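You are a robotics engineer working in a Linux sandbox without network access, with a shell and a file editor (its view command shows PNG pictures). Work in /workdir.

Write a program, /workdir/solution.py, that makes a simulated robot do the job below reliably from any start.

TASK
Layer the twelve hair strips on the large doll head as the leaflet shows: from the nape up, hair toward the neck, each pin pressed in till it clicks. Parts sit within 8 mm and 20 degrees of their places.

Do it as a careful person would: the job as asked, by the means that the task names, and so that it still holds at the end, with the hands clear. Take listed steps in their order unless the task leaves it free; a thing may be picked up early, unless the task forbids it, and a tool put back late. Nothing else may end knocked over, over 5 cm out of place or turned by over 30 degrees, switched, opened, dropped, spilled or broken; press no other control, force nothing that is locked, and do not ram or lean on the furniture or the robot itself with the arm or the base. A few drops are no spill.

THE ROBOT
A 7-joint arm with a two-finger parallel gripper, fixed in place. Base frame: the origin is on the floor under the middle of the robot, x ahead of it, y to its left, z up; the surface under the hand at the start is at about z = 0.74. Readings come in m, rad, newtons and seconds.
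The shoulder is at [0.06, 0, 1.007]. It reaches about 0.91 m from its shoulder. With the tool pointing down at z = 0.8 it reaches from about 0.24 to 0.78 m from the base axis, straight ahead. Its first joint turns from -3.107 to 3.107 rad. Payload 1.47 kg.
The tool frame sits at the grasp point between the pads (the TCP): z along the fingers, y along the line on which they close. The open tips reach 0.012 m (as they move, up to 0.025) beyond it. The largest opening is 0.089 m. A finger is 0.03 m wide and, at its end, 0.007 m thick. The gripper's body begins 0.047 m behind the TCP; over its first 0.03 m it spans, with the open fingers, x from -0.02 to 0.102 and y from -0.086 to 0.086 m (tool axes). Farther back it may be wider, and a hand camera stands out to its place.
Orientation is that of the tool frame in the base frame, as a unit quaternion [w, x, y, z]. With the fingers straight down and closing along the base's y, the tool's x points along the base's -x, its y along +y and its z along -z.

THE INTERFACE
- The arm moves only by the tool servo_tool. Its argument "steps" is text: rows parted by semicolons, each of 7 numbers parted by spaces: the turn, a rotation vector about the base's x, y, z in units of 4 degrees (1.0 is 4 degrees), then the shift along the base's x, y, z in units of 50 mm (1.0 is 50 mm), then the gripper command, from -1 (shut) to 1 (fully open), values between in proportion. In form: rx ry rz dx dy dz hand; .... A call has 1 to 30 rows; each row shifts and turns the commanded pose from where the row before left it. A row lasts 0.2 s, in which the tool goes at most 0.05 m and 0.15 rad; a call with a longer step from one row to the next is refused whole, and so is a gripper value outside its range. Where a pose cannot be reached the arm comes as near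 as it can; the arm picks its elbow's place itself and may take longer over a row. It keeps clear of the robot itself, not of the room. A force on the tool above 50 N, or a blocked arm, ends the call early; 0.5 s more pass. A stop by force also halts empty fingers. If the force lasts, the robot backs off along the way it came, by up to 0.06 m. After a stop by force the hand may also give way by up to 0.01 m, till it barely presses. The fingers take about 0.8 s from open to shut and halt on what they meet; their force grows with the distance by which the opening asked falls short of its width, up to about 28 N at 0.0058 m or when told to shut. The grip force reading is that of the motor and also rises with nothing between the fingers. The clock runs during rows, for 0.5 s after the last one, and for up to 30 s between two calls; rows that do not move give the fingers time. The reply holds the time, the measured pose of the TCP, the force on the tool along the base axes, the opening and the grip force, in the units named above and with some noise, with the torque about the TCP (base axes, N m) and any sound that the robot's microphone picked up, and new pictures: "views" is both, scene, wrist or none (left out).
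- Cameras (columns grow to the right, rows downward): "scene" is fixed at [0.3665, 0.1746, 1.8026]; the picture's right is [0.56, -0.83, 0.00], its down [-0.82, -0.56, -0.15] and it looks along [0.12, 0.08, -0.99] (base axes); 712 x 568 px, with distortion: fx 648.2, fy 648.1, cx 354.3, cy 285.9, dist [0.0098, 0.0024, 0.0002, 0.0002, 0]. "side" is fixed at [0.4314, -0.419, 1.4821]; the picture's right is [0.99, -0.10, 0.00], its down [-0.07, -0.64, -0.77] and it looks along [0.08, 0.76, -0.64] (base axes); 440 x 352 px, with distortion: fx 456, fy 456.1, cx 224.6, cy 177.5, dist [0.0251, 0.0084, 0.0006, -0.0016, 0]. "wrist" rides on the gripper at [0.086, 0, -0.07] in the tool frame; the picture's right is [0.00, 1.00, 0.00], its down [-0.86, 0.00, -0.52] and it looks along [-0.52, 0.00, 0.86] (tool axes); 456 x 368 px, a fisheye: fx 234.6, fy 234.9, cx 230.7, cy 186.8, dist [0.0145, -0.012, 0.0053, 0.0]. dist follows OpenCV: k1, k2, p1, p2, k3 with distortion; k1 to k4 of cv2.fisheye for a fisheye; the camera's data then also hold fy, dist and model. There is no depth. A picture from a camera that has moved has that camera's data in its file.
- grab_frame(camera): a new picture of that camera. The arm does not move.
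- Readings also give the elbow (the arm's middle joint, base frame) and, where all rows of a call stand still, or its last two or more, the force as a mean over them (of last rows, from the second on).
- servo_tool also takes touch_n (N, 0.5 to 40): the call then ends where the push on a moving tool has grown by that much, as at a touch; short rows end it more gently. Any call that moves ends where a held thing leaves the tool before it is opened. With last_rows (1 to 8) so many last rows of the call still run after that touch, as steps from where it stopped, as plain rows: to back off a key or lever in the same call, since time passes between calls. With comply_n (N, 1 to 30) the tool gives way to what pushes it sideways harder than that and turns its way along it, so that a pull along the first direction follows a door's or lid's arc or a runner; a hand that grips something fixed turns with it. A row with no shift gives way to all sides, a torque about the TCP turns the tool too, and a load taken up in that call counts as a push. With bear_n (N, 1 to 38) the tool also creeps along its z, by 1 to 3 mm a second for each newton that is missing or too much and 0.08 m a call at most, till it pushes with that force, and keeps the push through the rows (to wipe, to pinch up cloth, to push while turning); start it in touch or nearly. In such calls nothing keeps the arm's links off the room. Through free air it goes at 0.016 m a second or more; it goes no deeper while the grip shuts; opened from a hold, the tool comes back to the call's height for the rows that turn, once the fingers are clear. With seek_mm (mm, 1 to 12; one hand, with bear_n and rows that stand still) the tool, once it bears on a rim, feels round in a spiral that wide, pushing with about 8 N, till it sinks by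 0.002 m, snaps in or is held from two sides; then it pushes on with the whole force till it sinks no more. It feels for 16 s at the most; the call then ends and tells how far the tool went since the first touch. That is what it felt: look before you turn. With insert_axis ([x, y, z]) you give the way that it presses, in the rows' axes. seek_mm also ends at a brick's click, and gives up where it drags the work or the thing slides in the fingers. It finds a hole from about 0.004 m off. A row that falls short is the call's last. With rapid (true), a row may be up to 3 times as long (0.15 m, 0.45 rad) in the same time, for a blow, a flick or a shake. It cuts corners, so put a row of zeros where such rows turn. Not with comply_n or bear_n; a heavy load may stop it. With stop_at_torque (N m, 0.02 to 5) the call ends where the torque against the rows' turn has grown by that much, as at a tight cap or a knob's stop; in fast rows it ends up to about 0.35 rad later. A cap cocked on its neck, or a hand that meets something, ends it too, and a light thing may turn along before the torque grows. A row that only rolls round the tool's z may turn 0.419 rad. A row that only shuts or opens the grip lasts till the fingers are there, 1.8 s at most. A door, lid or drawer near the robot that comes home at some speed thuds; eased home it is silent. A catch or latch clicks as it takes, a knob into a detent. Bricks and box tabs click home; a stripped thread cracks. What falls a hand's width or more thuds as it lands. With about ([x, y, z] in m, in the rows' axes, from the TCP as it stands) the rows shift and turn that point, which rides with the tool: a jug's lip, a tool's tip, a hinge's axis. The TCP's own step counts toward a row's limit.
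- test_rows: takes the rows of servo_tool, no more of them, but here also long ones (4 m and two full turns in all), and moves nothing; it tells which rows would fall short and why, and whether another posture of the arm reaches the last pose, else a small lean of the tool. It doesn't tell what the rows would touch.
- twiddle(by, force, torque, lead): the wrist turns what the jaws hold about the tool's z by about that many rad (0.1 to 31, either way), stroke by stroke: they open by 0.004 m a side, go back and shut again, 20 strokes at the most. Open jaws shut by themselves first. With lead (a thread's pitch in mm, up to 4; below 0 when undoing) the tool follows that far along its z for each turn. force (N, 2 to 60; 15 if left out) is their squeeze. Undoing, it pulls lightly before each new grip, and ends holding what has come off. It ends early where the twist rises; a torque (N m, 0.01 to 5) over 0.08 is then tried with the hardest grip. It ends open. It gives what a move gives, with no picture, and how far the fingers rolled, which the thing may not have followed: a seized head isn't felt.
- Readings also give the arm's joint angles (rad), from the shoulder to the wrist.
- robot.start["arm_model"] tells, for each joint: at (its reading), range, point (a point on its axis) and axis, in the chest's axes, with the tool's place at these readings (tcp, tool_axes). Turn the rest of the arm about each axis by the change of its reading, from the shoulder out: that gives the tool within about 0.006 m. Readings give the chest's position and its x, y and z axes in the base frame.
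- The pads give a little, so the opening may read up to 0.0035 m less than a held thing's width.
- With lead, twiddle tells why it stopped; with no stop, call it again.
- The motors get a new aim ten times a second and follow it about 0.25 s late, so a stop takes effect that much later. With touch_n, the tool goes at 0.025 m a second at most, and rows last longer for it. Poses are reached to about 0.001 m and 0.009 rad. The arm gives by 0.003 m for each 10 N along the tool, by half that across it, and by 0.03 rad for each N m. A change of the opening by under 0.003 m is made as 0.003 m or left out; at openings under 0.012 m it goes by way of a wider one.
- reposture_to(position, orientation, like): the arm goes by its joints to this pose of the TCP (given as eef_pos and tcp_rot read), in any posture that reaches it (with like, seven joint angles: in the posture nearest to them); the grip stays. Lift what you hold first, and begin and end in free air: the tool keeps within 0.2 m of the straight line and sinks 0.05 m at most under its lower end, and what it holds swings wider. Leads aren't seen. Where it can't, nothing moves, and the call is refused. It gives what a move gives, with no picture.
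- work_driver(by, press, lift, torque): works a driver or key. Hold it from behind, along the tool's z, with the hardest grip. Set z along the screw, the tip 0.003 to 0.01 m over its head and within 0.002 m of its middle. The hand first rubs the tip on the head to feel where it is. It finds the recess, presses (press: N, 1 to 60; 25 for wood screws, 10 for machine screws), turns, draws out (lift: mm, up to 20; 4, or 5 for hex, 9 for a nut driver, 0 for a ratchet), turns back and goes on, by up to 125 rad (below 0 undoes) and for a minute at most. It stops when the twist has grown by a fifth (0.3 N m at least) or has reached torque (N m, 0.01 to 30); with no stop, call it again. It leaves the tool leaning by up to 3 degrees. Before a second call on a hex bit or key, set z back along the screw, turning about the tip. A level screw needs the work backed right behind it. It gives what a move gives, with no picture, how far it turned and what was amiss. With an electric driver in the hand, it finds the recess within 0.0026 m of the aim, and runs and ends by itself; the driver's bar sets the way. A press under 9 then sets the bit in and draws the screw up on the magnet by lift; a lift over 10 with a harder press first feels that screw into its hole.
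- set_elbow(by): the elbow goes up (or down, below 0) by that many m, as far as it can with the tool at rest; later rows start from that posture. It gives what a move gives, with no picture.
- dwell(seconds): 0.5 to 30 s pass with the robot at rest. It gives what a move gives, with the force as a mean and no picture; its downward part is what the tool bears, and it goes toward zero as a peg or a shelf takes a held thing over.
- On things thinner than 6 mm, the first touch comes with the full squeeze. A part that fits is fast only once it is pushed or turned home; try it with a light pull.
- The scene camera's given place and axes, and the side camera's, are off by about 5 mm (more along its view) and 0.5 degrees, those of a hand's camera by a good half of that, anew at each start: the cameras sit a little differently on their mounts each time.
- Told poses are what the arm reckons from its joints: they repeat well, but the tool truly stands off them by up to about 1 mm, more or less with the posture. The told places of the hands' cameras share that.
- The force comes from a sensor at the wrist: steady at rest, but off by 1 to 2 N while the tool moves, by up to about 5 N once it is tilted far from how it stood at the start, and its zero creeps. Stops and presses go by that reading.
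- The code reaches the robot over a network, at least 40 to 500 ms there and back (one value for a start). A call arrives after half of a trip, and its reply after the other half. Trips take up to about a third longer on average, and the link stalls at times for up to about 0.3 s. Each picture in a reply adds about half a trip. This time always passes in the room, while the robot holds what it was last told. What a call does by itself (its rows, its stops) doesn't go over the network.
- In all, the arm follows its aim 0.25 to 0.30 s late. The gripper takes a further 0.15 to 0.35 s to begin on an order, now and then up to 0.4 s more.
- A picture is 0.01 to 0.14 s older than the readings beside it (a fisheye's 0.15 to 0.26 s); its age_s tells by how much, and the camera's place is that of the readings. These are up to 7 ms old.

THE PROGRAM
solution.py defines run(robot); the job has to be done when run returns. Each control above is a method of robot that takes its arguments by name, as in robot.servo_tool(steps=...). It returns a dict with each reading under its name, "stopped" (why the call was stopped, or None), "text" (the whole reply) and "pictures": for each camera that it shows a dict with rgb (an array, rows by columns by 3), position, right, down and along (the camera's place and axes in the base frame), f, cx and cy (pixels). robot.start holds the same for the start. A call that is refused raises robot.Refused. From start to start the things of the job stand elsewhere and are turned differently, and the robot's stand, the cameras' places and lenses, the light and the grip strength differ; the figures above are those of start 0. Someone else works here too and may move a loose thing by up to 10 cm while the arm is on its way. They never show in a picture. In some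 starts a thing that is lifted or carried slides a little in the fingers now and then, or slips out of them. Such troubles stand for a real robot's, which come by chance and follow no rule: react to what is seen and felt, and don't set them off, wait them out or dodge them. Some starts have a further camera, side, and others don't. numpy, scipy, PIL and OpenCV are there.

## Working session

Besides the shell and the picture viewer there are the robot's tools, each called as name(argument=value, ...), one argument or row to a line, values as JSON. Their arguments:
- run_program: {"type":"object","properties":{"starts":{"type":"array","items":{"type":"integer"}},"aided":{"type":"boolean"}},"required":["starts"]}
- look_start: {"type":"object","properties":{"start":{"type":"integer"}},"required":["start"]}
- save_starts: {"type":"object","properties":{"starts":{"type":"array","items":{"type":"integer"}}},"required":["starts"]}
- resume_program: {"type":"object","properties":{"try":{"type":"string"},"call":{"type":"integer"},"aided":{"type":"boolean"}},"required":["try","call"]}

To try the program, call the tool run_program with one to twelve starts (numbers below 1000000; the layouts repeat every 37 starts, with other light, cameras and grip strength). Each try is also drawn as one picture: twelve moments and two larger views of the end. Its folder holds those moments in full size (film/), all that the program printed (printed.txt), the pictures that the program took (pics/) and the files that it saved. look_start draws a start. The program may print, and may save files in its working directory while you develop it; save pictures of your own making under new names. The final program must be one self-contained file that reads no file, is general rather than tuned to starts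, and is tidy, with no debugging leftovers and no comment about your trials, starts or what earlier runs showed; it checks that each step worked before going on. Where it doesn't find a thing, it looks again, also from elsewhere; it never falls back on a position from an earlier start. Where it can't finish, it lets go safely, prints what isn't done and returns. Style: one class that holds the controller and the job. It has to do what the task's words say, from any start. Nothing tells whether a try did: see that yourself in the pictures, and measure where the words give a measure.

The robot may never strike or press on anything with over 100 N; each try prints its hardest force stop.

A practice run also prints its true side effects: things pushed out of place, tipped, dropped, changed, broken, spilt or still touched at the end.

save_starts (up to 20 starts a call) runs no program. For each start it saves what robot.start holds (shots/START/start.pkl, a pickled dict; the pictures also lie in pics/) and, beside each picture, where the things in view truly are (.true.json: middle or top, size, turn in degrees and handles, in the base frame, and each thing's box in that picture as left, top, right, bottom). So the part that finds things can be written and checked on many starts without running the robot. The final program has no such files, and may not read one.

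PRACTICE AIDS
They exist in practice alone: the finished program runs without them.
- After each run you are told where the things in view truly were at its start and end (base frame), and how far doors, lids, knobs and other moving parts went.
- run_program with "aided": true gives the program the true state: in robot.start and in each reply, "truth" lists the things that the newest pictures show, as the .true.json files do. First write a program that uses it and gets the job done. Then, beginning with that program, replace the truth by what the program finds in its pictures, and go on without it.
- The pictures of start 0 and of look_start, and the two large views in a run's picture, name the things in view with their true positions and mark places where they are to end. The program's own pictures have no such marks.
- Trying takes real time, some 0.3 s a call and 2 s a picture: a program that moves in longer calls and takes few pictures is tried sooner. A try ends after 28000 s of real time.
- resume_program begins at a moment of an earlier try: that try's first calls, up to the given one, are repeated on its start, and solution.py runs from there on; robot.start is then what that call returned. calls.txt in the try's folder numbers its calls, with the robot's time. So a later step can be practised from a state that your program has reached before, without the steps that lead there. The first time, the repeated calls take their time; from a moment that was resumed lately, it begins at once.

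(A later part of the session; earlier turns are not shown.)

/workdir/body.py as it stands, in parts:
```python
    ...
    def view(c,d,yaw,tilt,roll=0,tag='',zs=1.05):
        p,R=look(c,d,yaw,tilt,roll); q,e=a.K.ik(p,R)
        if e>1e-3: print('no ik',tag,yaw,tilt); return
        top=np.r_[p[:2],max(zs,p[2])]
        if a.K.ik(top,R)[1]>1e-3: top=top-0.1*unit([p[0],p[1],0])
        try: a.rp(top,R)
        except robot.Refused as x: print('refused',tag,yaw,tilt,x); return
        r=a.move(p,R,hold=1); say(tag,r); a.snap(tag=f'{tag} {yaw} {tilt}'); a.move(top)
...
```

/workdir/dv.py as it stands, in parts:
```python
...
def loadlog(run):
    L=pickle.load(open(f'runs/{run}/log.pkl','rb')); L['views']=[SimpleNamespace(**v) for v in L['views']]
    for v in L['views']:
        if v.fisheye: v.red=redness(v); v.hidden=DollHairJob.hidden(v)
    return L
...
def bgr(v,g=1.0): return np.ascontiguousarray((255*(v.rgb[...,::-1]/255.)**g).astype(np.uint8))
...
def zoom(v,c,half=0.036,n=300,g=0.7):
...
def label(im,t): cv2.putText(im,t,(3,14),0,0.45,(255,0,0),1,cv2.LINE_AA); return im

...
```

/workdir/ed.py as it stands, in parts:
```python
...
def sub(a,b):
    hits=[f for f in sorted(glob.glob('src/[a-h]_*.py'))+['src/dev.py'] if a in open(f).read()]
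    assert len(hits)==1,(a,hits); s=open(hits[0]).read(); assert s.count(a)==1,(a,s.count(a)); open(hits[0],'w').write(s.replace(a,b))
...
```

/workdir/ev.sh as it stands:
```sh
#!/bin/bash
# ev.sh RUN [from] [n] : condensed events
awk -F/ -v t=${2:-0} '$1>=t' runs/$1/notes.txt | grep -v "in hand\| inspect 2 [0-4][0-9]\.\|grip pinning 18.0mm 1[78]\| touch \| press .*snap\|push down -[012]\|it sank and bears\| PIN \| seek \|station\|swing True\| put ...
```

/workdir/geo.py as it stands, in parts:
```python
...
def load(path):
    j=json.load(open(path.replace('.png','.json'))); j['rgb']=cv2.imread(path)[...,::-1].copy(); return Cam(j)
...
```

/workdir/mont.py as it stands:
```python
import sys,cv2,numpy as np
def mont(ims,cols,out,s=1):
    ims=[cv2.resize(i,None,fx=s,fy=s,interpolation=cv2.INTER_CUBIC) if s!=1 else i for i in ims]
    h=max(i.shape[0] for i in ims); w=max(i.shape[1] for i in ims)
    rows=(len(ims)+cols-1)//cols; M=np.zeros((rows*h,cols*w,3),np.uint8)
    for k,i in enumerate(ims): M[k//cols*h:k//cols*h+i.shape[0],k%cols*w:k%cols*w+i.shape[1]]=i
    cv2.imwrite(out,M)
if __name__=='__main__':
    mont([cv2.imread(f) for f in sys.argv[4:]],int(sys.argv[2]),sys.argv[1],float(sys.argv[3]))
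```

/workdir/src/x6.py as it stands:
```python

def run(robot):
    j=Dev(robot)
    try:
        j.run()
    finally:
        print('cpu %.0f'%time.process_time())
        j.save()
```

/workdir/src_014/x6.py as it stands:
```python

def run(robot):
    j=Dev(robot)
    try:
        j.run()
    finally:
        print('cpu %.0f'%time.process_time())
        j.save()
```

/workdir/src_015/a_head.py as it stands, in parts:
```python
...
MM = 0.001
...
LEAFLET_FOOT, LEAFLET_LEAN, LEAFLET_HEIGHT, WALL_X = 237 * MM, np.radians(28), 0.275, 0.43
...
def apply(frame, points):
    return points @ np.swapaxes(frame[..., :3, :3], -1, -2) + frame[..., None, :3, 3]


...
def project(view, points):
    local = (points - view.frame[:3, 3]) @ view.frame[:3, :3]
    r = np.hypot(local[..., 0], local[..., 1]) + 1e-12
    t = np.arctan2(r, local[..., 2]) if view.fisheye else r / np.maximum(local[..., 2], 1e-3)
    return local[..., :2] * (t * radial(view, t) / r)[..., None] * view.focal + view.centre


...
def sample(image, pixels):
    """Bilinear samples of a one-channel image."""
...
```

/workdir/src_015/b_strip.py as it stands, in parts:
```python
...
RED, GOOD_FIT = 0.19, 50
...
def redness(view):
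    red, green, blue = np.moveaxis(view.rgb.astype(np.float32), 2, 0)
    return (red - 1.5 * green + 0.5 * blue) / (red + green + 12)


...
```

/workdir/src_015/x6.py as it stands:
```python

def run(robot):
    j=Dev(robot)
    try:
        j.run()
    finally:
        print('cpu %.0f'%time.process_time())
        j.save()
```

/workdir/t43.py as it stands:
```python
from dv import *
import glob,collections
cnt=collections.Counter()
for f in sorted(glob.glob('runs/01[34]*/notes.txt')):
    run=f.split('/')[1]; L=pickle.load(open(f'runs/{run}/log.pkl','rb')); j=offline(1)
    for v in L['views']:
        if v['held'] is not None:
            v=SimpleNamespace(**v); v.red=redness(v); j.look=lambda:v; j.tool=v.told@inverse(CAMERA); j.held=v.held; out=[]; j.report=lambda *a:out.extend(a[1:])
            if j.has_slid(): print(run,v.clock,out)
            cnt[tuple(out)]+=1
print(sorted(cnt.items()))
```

```bash
cd /workdir; ./ev.sh 015_start81 600 70; echo; awk -F/ '$1>=1150 && $1<=1480' runs/015_start74/notes.txt | cut -c1-150; echo; awk -F/ '$1>=270 && $1<=460' runs/015_start80/notes.txt | cut -c1-170
```

```text
677/347 PUSH at [-93, -75, 4] hair 143 tilt 17 hand -28,-12 cost -0.9 z1 [-29.0, -8.0]
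704/357 pushed [-15.2 -26.1 0.2] [0.0 -0.1 0.3]
729/371 inspect 2 195.9 <226.0 343.6 745.8 y163 t23> <249.7 315.2 747.5 y19 t46>
737/376 inspect 3 207.5 <226.3 343.7 746.2 y161 t27> <249.7 315.2 747.5 y19 t46>
737/376   nearby <226.2 343.8 746.3 y161 t28> 210.2
748/380 inspect 4 202.3 <228.8 342.6 753.6 y-9 t163> <249.7 315.2 747.5 y19 t46>
748/380   nearby <228.9 342.7 753.5 y-10 t163> 195.3
804/415 search 5 7 [22, 23, 30, 31, 136]
890/460 CARRY at [-78, 80, 4] hair 143 tilt 18 hand -25,-7 cost 2.0 end skew 7
917/472    STOP the held thing left the tool; the coanded pose is now the measured one [-0.2 0.1 0.0] 0.0
917/472    swing False [0.74, 0.92, -0.04, 1.06, -0.18, 1.4, -1.05] [0.73, 0.932, -0.017, 1.038, -0.19, 1.417,
917/472    go failed [0.562, 0.378, 0.804] [0.562, 0.379, 0.824] [0.73, 0.932, -0.017, 1.038, -0.19, 1.417, -1
974/511 search 4 8 [27, 32, 37, 145]
994/517 inspect 2 187.1 <226.2 344.0 746.4 y158 t29> <227.8 344.2 747.0 y159 t38>
1000/520 inspect 3 208.4 <227.6 342.9 751.8 y-5 t171> <227.8 344.2 747.0 y159 t38>
1000/520   nearby <227.5 342.8 751.9 y-5 t171> 197.1
1010/524 inspect 4 214.9 <228.3 342.9 752.5 y-11 t168> <227.8 344.2 747.0 y159 t38>
1010/524   nearby <228.1 343.0 752.2 y-12 t169> 205.9
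1068/558 search 4 8 [28, 31, 38, 144]
1092/567 CARRY at [167, -179, 10] hair 44 tilt 1 hand 1,-1 cost 4.1 hair
1224/635 inspect 2 185.3 <228.0 341.3 753.2 y-10 t166> <227.3 344.6 746.7 y158 t34>
1232/639 inspect 3 194.6 <229.3 347.1 751.5 y139 t172> <227.3 344.6 746.7 y158 t34>
1232/639   nearby <229.3 347.1 751.5 y138 t172> 206.9
1242/643 inspect 4 154.8 <229.2 347.1 751.5 y138 t172> <227.3 344.6 746.7 y158 t34>
1242/643   nearby <229.2 347.1 751.5 y139 t172> 165.5
1296/678 search 3 9 [27, 31, 149]
1323/690 CARRY at [9, -116, 11] hair -116 tilt 4 hand -34,-2 cost 3.1 end
1447/759 CARRY at [85, 32, 12] hair -151 tilt 172 hand -35,2 cost 9.3 pin
1476/772 put t18
1506/789 PUSH at [215, -64, 11] hair 168 tilt 173 hand -14,14 cost -3.5 z1 [-35.0, 61.0]
1532/799 pushed [-31.8 8.6 0.5] [-0.1 -0.4 0.2]
1562/814 inspect 2 58.5 <663.2 363.5 751.7 y115 t171> <643.3 367.7 750.9 y123 t173>
1573/819 inspect 3 53.6 <663.3 363.4 751.5 y115 t172> <643.3 367.7 750.9 y123 t173>
1573/819 PUSH at [215, -61, 12] hair 160 tilt 172 hand 28,-12 cost -3.2 z1 [-46.0, 46.0]
1604/831 pushed [-64.4 0.6 -0.4] [-0.1 0.1 -0.2]
1626/844 inspect 2 inf None <618.2 363.8 751.5 y115 t172>
1634/849 inspect 3 37.4 <663.1 363.1 751.5 y112 t172> <618.2 363.8 751.5 y115 t172>
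1634/849 PUSH at [215, -61, 11] hair 157 tilt 172 hand -14,14 cost -3.2 z1 [-19.0, 72.0]
1656/857 pushed [-30.7 17.8 0.1] [-0.4 -0.1 0.5]
1685/871 inspect 2 228.2 <227.1 341.1 752.4 y-7 t169> <227.4 344.4 747.4 y163 t46>
1694/875 inspect 3 233.1 <226.1 343.8 745.5 y160 t21> <227.4 344.4 747.4 y163 t46>
1694/875   nearby <226.2 344.0 745.5 y159 t21> 233.7
1703/879 inspect 4 214.6 <228.8 342.3 753.8 y-8 t162> <227.4 344.4 747.4 y163 t46>
1703/879   nearby <228.8 342.5 753.7 y-9 t163> 202.2
1762/913 search 2 10 [59, 94]
1785/917 inspect 2 212.3 <227.4 342.2 751.6 y-10 t172> <229.3 346.6 750.9 y140 t173>
1790/920 inspect 3 189.2 <227.5 341.7 752.5 y-9 t169> <229.3 346.6 750.9 y140 t173>
1790/920   nearby <229.1 347.5 751.0 y138 t173> 173.5
1803/926 inspect 4 207.4 <228.6 342.9 753.3 y-8 t165> <229.3 346.6 750.9 y140 t173>
1803/926   nearby <229.0 342.9 753.6 y-9 t164> 183.8
1803/926 PUSH at [-106, 232, 14] hair 34 tilt 164 fails 3 hand 0,0 cost -1.9 z1 [12.0, -22.0]
1825/932 push down 1.7
1829/934 pushed [23.9 -6.7 0.5] [-0.3 -0.6 -0.1]
1846/945 inspect 2 177.9 <231.9 341.5 754.5 y-12 t159> <245.7 338.2 753.6 y-9 t164>
1851/948 inspect 3 169.9 <232.3 341.7 754.5 y-15 t157> <245.7 338.2 753.6 y-9 t164>
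1851/948   nearby <232.0 346.8 751.1 y137 t173> 15.2 <242.6 370.9 747.9 y147 t52> 34.7
1851/948 PUSH at [-101, 233, 11] hair -178 tilt 173 hand 14,0 cost -1.5 z1 [65.0, -38.0]
1881/956 pushed [71.5 18.8 -0.4] [-0.6 -0.2 -0.2]
1909/970 CARRY at [-45, 201, 11] hair 161 tilt 173 hand -41,-4 cost 6.5 pin
1937/983 put t18
2042/1036 CARRY at [215, -56, 11] hair 151 tilt 173 hand 6,3 cost 13.9 hair
2078/1052 put t173
2098/1064 CARRY at [135, -59, 11] hair -88 tilt 172 hand -43,2 cost 6.3 pin
2128/1079 put t18
2218/1127 review [0, 27, 0, 27, 27, 27, 27, 27, 27, 9, 27, 9] [0, 0, 0, 0, 0, 0, 0, 0, 0, 0, 0, 0]

1163/589 inspect 2 24.6 <578.5 426.8 743.6 y-135 t18> <578.0 425.7 743.8 y-135 t18>
1163/589 PIN 9 at [151, 45, 4] hair 90 tilt 18 fails 0 hand 32,-0 cost 1.0 lean 14
1181/597 grip pinning 18.0mm 17.9mm
1203/608 in hand 1.0 0.0
1207/609 touch -0.4mm [-81.8mm -0.8 0.8]
1216/615 press -1.4mm [-3.2 -4.9 17.5] snap
1250/637 inspect 2 33.7 <511.5 556.5 747.6 y134 t46> <511.8 556.3 747.5 y136 t45>
1250/637 CARRY at [195, 184, 8] hair -1 tilt 46 fails 0 hand 29,7 cost 3.7 length skew 7
1272/648 grip length 47.3mm 47.7mm
1277/650    STOP stopped in row 2: the held thing left the tool; the commanded pose is now the measured one [-1.1 0.3 -0.7] 35.8mm
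1353/694 search 2 10 [29, 33]
1385/704 inspect 2 32.1 <762.3 265.1 744.0 y-32 t17> <762.1 265.4 744.5 y-32 t17>
1385/704 PUSH at [167, -199, 4] hair -166 tilt 17 fails 0 hand -14,14 cost -5.5 z1 [-116.0, -31.0]
1406/712 push down -2.0mm
1415/715 pushed [-59.5mm -0.1 -0.6mm] [-1.3 0.3 -0.4]
1433/726 inspect 2 inf None <720.6 191.7 744.0 y-32 t17>
1443/730 inspect 3 19.0 <724.8 235.4 744.4 y-49 t17> <720.6 191.7 744.0 y-32 t17>
1443/730 CARRY at [119, -194, 4] hair 174 tilt 17 fails 0 hand -16,19 cost 3.9 end skew 14
1456/736 grip end 19.8mm 19.2mm
1470/742    STOP stopped in row 20: the held thing left the tool; the commanded pose is now the measured one [-1.2 0.3 -0.2] 0.0mm
1470/742    swing False [0.64, 0.75, 0.01, 1.5, 0.04, 0.61, -2.28] [0.211, 0.888, 0.302, 1.14, 0.024, 0.92, 0.679]
1470/742    go failed [0.604, 0.414, 0.805] [0.714, 0.321, 0.863] [0.211, 0.888, 0.302, 1.14, 0.024, 0.92, 0.679]

270/148 inspect 2 23.1 <505.4 528.9 744.1 y143 t17> <505.5 528.8 744.0 y143 t17>
270/148 PIN 3 at [172, 217, 4] hair 8 tilt 17 fails 0 hand 3,2 cost 1.6 lean -14
285/154 grip pinning 18.0mm 18.0mm
301/163 in hand 1.0 0.0
304/164 touch 5.0mm [-0.6 -1.3 0.1]
322/165 seek -0.7mm ['the tool went since the first touch: [0.0006, 0.0001, -0.0013]']
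336/175 press -2.4mm [1.9 -1.5 34.0] NO CLICK
353/186 put <664.0 339.6 747.9 y45 t9> 0.1mm pitch -5 fall 1 <664.7 339.5 743.8 y45 t18>
370/196 inspect 2 22.8 <661.6 342.0 743.9 y46 t18> <664.7 339.5 743.8 y45 t18>
370/196 PIN 3 at [150, -26, 4] hair -90 tilt 18 fails 0 hand 18,-0 cost 0.0 lean -0
392/206 grip pinning 18.0mm 18.0mm
401/212 in hand 1.0 0.0
404/213 touch 5.9mm [0.3 -0.9 0.6]
422/214 seek -0.1mm ['the tool went since the first touch: [0.0005, 0.0015, -0.0011]']
426/217 press -1.3mm [-0.2 -1.2 13.6] snap
449/230 inspect 2 21.0 <594.1 357.9 743.9 y-145 t18> <594.2 357.9 743.7 y-145 t18>
449/230 CARRY at [113, 34, 4] hair 80 tilt 18 fails 0 hand 48,1 cost 1.3 end skew 0
```

```bash
cd /workdir; cat t33.py; OMP_NUM_THREADS=1 python t33.py 015_start81 1780 1852 230 345 750
```

```text
from dv import *
run=sys.argv[1]; st=int(run.split('start')[1]); L=loadlog(run); j=offline(st,L); t0,t1=map(float,sys.argv[2:4]); c=np.array([float(x) for x in sys.argv[4:7]])*MM
V=[v for v in L['views'] if t0<=v.clock<=t1]; ims=[]
for v in V:
    if np.linalg.norm(v.frame[:3,3]-c)<0.35 and sample(v.hidden,project(v,c[None]))[0]==0: ims.append(label(zoom(v,c,0.06,260)[0],'%.0f'%v.clock))
mont(ims[:10],5,'v/a.png')
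```

View /workdir/v/a.png

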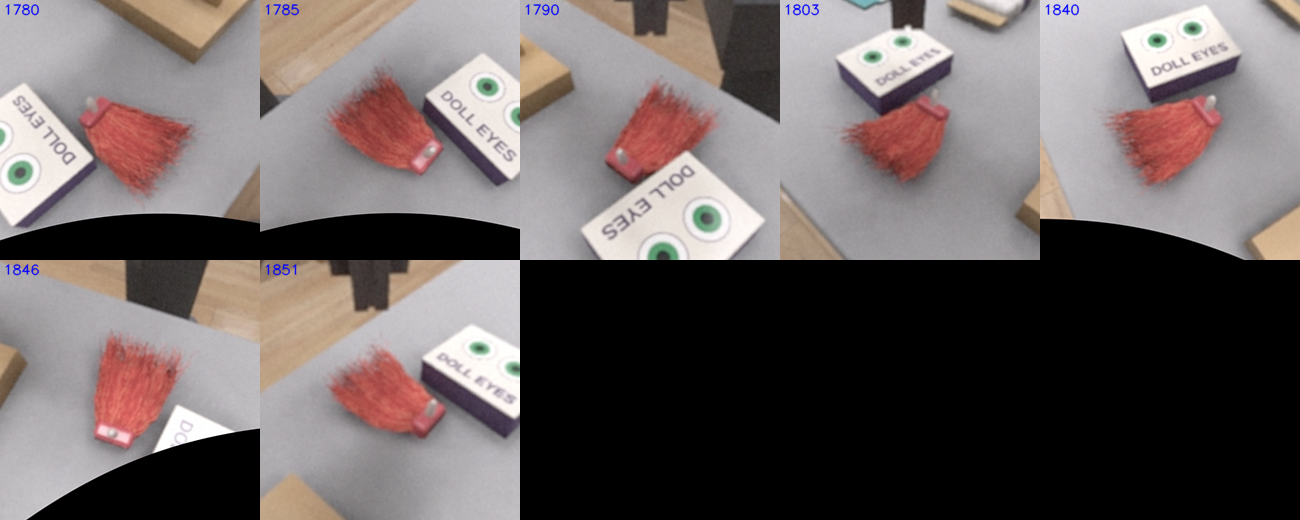

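```bash
cd /workdir; ./ev.sh 015_start81 0 16; cat > t45.py <<'EOF'
from dv import *
import glob
def red2(view):
    red, green, blue = np.moveaxis(view.rgb.astype(np.float32), 2, 0)
    return (red - 1.5 * green + 0.5 * blue - 2*np.maximum(blue - green - 0.15*red, 0)) / (red + green + 12)
L=loadlog('015_start81'); c=np.array([230,345,750])*MM; ims=[]
for v in L['views']:
    if v.clock>=1780 and v.clock<=1852 and np.linalg.norm(v.frame[:3,3]-c)<0.35 and sample(v.hidden,project(v,c[None]))[0]==0 and len(ims)<3:
        w=SimpleNamespace(**vars(v)); a,b=redness(v)>RED,red2(v)>RED
        w.rgb=v.rgb.copy(); w.rgb[a&~b]=(0,255,0); ims.append(zoom(w,c,0.06,260)[0]); print(np.median(v.rgb[a&~b],0),np.median(v.rgb[b],0))
for f in sorted(glob.glob('runs/01[45]*/log.pkl')):
    V=[SimpleNamespace(**v) for v in pickle.load(open(f,'rb'))['views']]; lost=tot=0; worst=(0,None)
    for v in V[10::4]:
        a,b=redness(v)>RED,red2(v)>RED
        core=cv2.morphologyEx(b.astype(np.uint8),cv2.MORPH_OPEN,np.ones((5,5))); near=cv2.dilate(core,np.ones((5,5)))>0
        l=(a&~b&near).sum(); lost+=l; tot+=(a&near).sum()
        if l>worst[0]: worst=(l,v,a&~b)
    print(f[5:16],'%.3f'%(lost/tot),end='; ')
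    if lost/tot>0.012 and len(ims)<10:
        im=worst[1].rgb.copy(); im[worst[2]]=(0,255,0); ims.append(label(cv2.resize(im[:, 44:412, ::-1],(260,260),interpolation=cv2.INTER_AREA),f[5:16]))
mont(ims,5,'v/a.png')
EOF
OMP_NUM_THREADS=1 python t45.py
```

```text
52/33 search 12 0 [24, 24, 26, 28, 29, 31, 33, 34, 34, 34, 35, 37]
423/221 PUSH at [-47, 198, 7] hair -118 tilt 46 hand -14,0 cost -1.1 z1 [-90.0, 0.0]
457/230 pushed [-64.5 -63.9 -0.5] [-0.2 0.0 -0.1]
482/247 CARRY at [94, -30, 4] hair 11 tilt 18 hand -10,-1 cost 2.3 hair
677/347 PUSH at [-93, -75, 4] hair 143 tilt 17 hand -28,-12 cost -0.9 z1 [-29.0, -8.0]
704/357 pushed [-15.2 -26.1 0.2] [0.0 -0.1 0.3]
729/371 inspect 2 195.9 <226.0 343.6 745.8 y163 t23> <249.7 315.2 747.5 y19 t46>
737/376 inspect 3 207.5 <226.3 343.7 746.2 y161 t27> <249.7 315.2 747.5 y19 t46>
737/376   nearby <226.2 343.8 746.3 y161 t28> 210.2
748/380 inspect 4 202.3 <228.8 342.6 753.6 y-9 t163> <249.7 315.2 747.5 y19 t46>
748/380   nearby <228.9 342.7 753.5 y-10 t163> 195.3
804/415 search 5 7 [22, 23, 30, 31, 136]
890/460 CARRY at [-78, 80, 4] hair 143 tilt 18 hand -25,-7 cost 2.0 end skew 7
917/472    STOP the held thing left the tool; the coanded pose is now the measured one [-0.2 0.1 0.0] 0.0
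917/472    swing False [0.74, 0.92, -0.04, 1.06, -0.18, 1.4, -1.05] [0.73, 0.932, -0.017, 1.038, -0.19, 1.417,
917/472    go failed [0.562, 0.378, 0.804] [0.562, 0.379, 0.824] [0.73, 0.932, -0.017, 1.038, -0.19, 1.417, -1
[51. 40. 62.] [148.  55.  51.]
[36. 26. 41.] [121.  44.  40.]
[3. 0. 3.] [130.  48.  44.]
014_start38 0.000; 014_start41 0.001; 014_start45 0.000; 014_start48 0.000; 014_start53 0.001; 014_start55 0.000; 014_start56 0.000; 014_start57 0.000; 014_start61 0.000; 014_start65 0.000; 015_start74 0.000; 015_start76 0.001; 015_start77 0.000; 015_start79 0.000; 015_start80 0.000; 015_start81 0.001; 015_start83 0.000; 015_start86 0.000; 015_start87 0.000; 015_start88 0.000; 015_start89 0.000; 015_start91 0.000; 
```

```bash
cd /workdir; python - <<'EOF'
from ed import *
sub("""    red, green, blue = np.moveaxis(view.rgb.astype(np.float32), 2, 0)
    return (red - 1.5 * green + 0.5 * blue) / (red + green + 12)""",
"""    \"\"\"A map that is high on the red strips and low on grey, wood and purple, in light and in shade.\"\"\"
    red, green, blue = np.moveaxis(view.rgb.astype(np.float32), 2, 0)
    purple = np.maximum(blue - green - 0.15 * red, 0)
    return (red - 1.5 * green + 0.5 * blue - 2 * purple) / (red + green + 12)""")
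EOF
./mk.sh src/dev.py src/x6.py; OMP_NUM_THREADS=1 python t43.py
cat > t46.py <<'EOF'
from dv import *
L=loadlog('015_start79'); S=L['station']
best=None
n=np.array([-np.cos(LEAFLET_LEAN),0,np.sin(LEAFLET_LEAN)]); up=np.array([np.sin(LEAFLET_LEAN),0,np.cos(LEAFLET_LEAN)])
u,w=np.meshgrid(np.linspace(0.2,-0.2,640),np.linspace(0.31,0,496))
P=apply(S,(np.array([LEAFLET_FOOT+0.01,0,0])+u[...,None]*[0,1,0]+w[...,None]*up).reshape(-1,3)).reshape(u.shape+(3,))
sc=[]
for v in L['views']:
    if not v.fisheye: continue
    px=project(v,P[::20,::20]); ok=(sample(v.hidden,px)==0).mean(); sc.append((ok/np.linalg.norm(v.frame[:3,3]-P[248,320])**0.3,v))
v=max(sc,key=lambda s:s[0])[1]; uv=project(v,P).astype(np.float32)
a=cv2.remap(bgr(v),uv[...,0],uv[...,1],cv2.INTER_CUBIC)
v=L['views'][-2]; b=zoom(v,apply(S,np.array([[-0.02,0,0.14]]))[0],0.085,496,0.9)[0]
cv2.imwrite('v/a.png',np.hstack([a,b]))
EOF
OMP_NUM_THREADS=1 python t46.py
```

```text
014_start53 105.4 ['0.0', '1.0']
[(('0.0', '1.0'), 1), (('0.7', '0.0'), 1), (('0.8', '0.0'), 2), (('0.9', '0.0'), 3), (('1.0', '0.0'), 205)]
```

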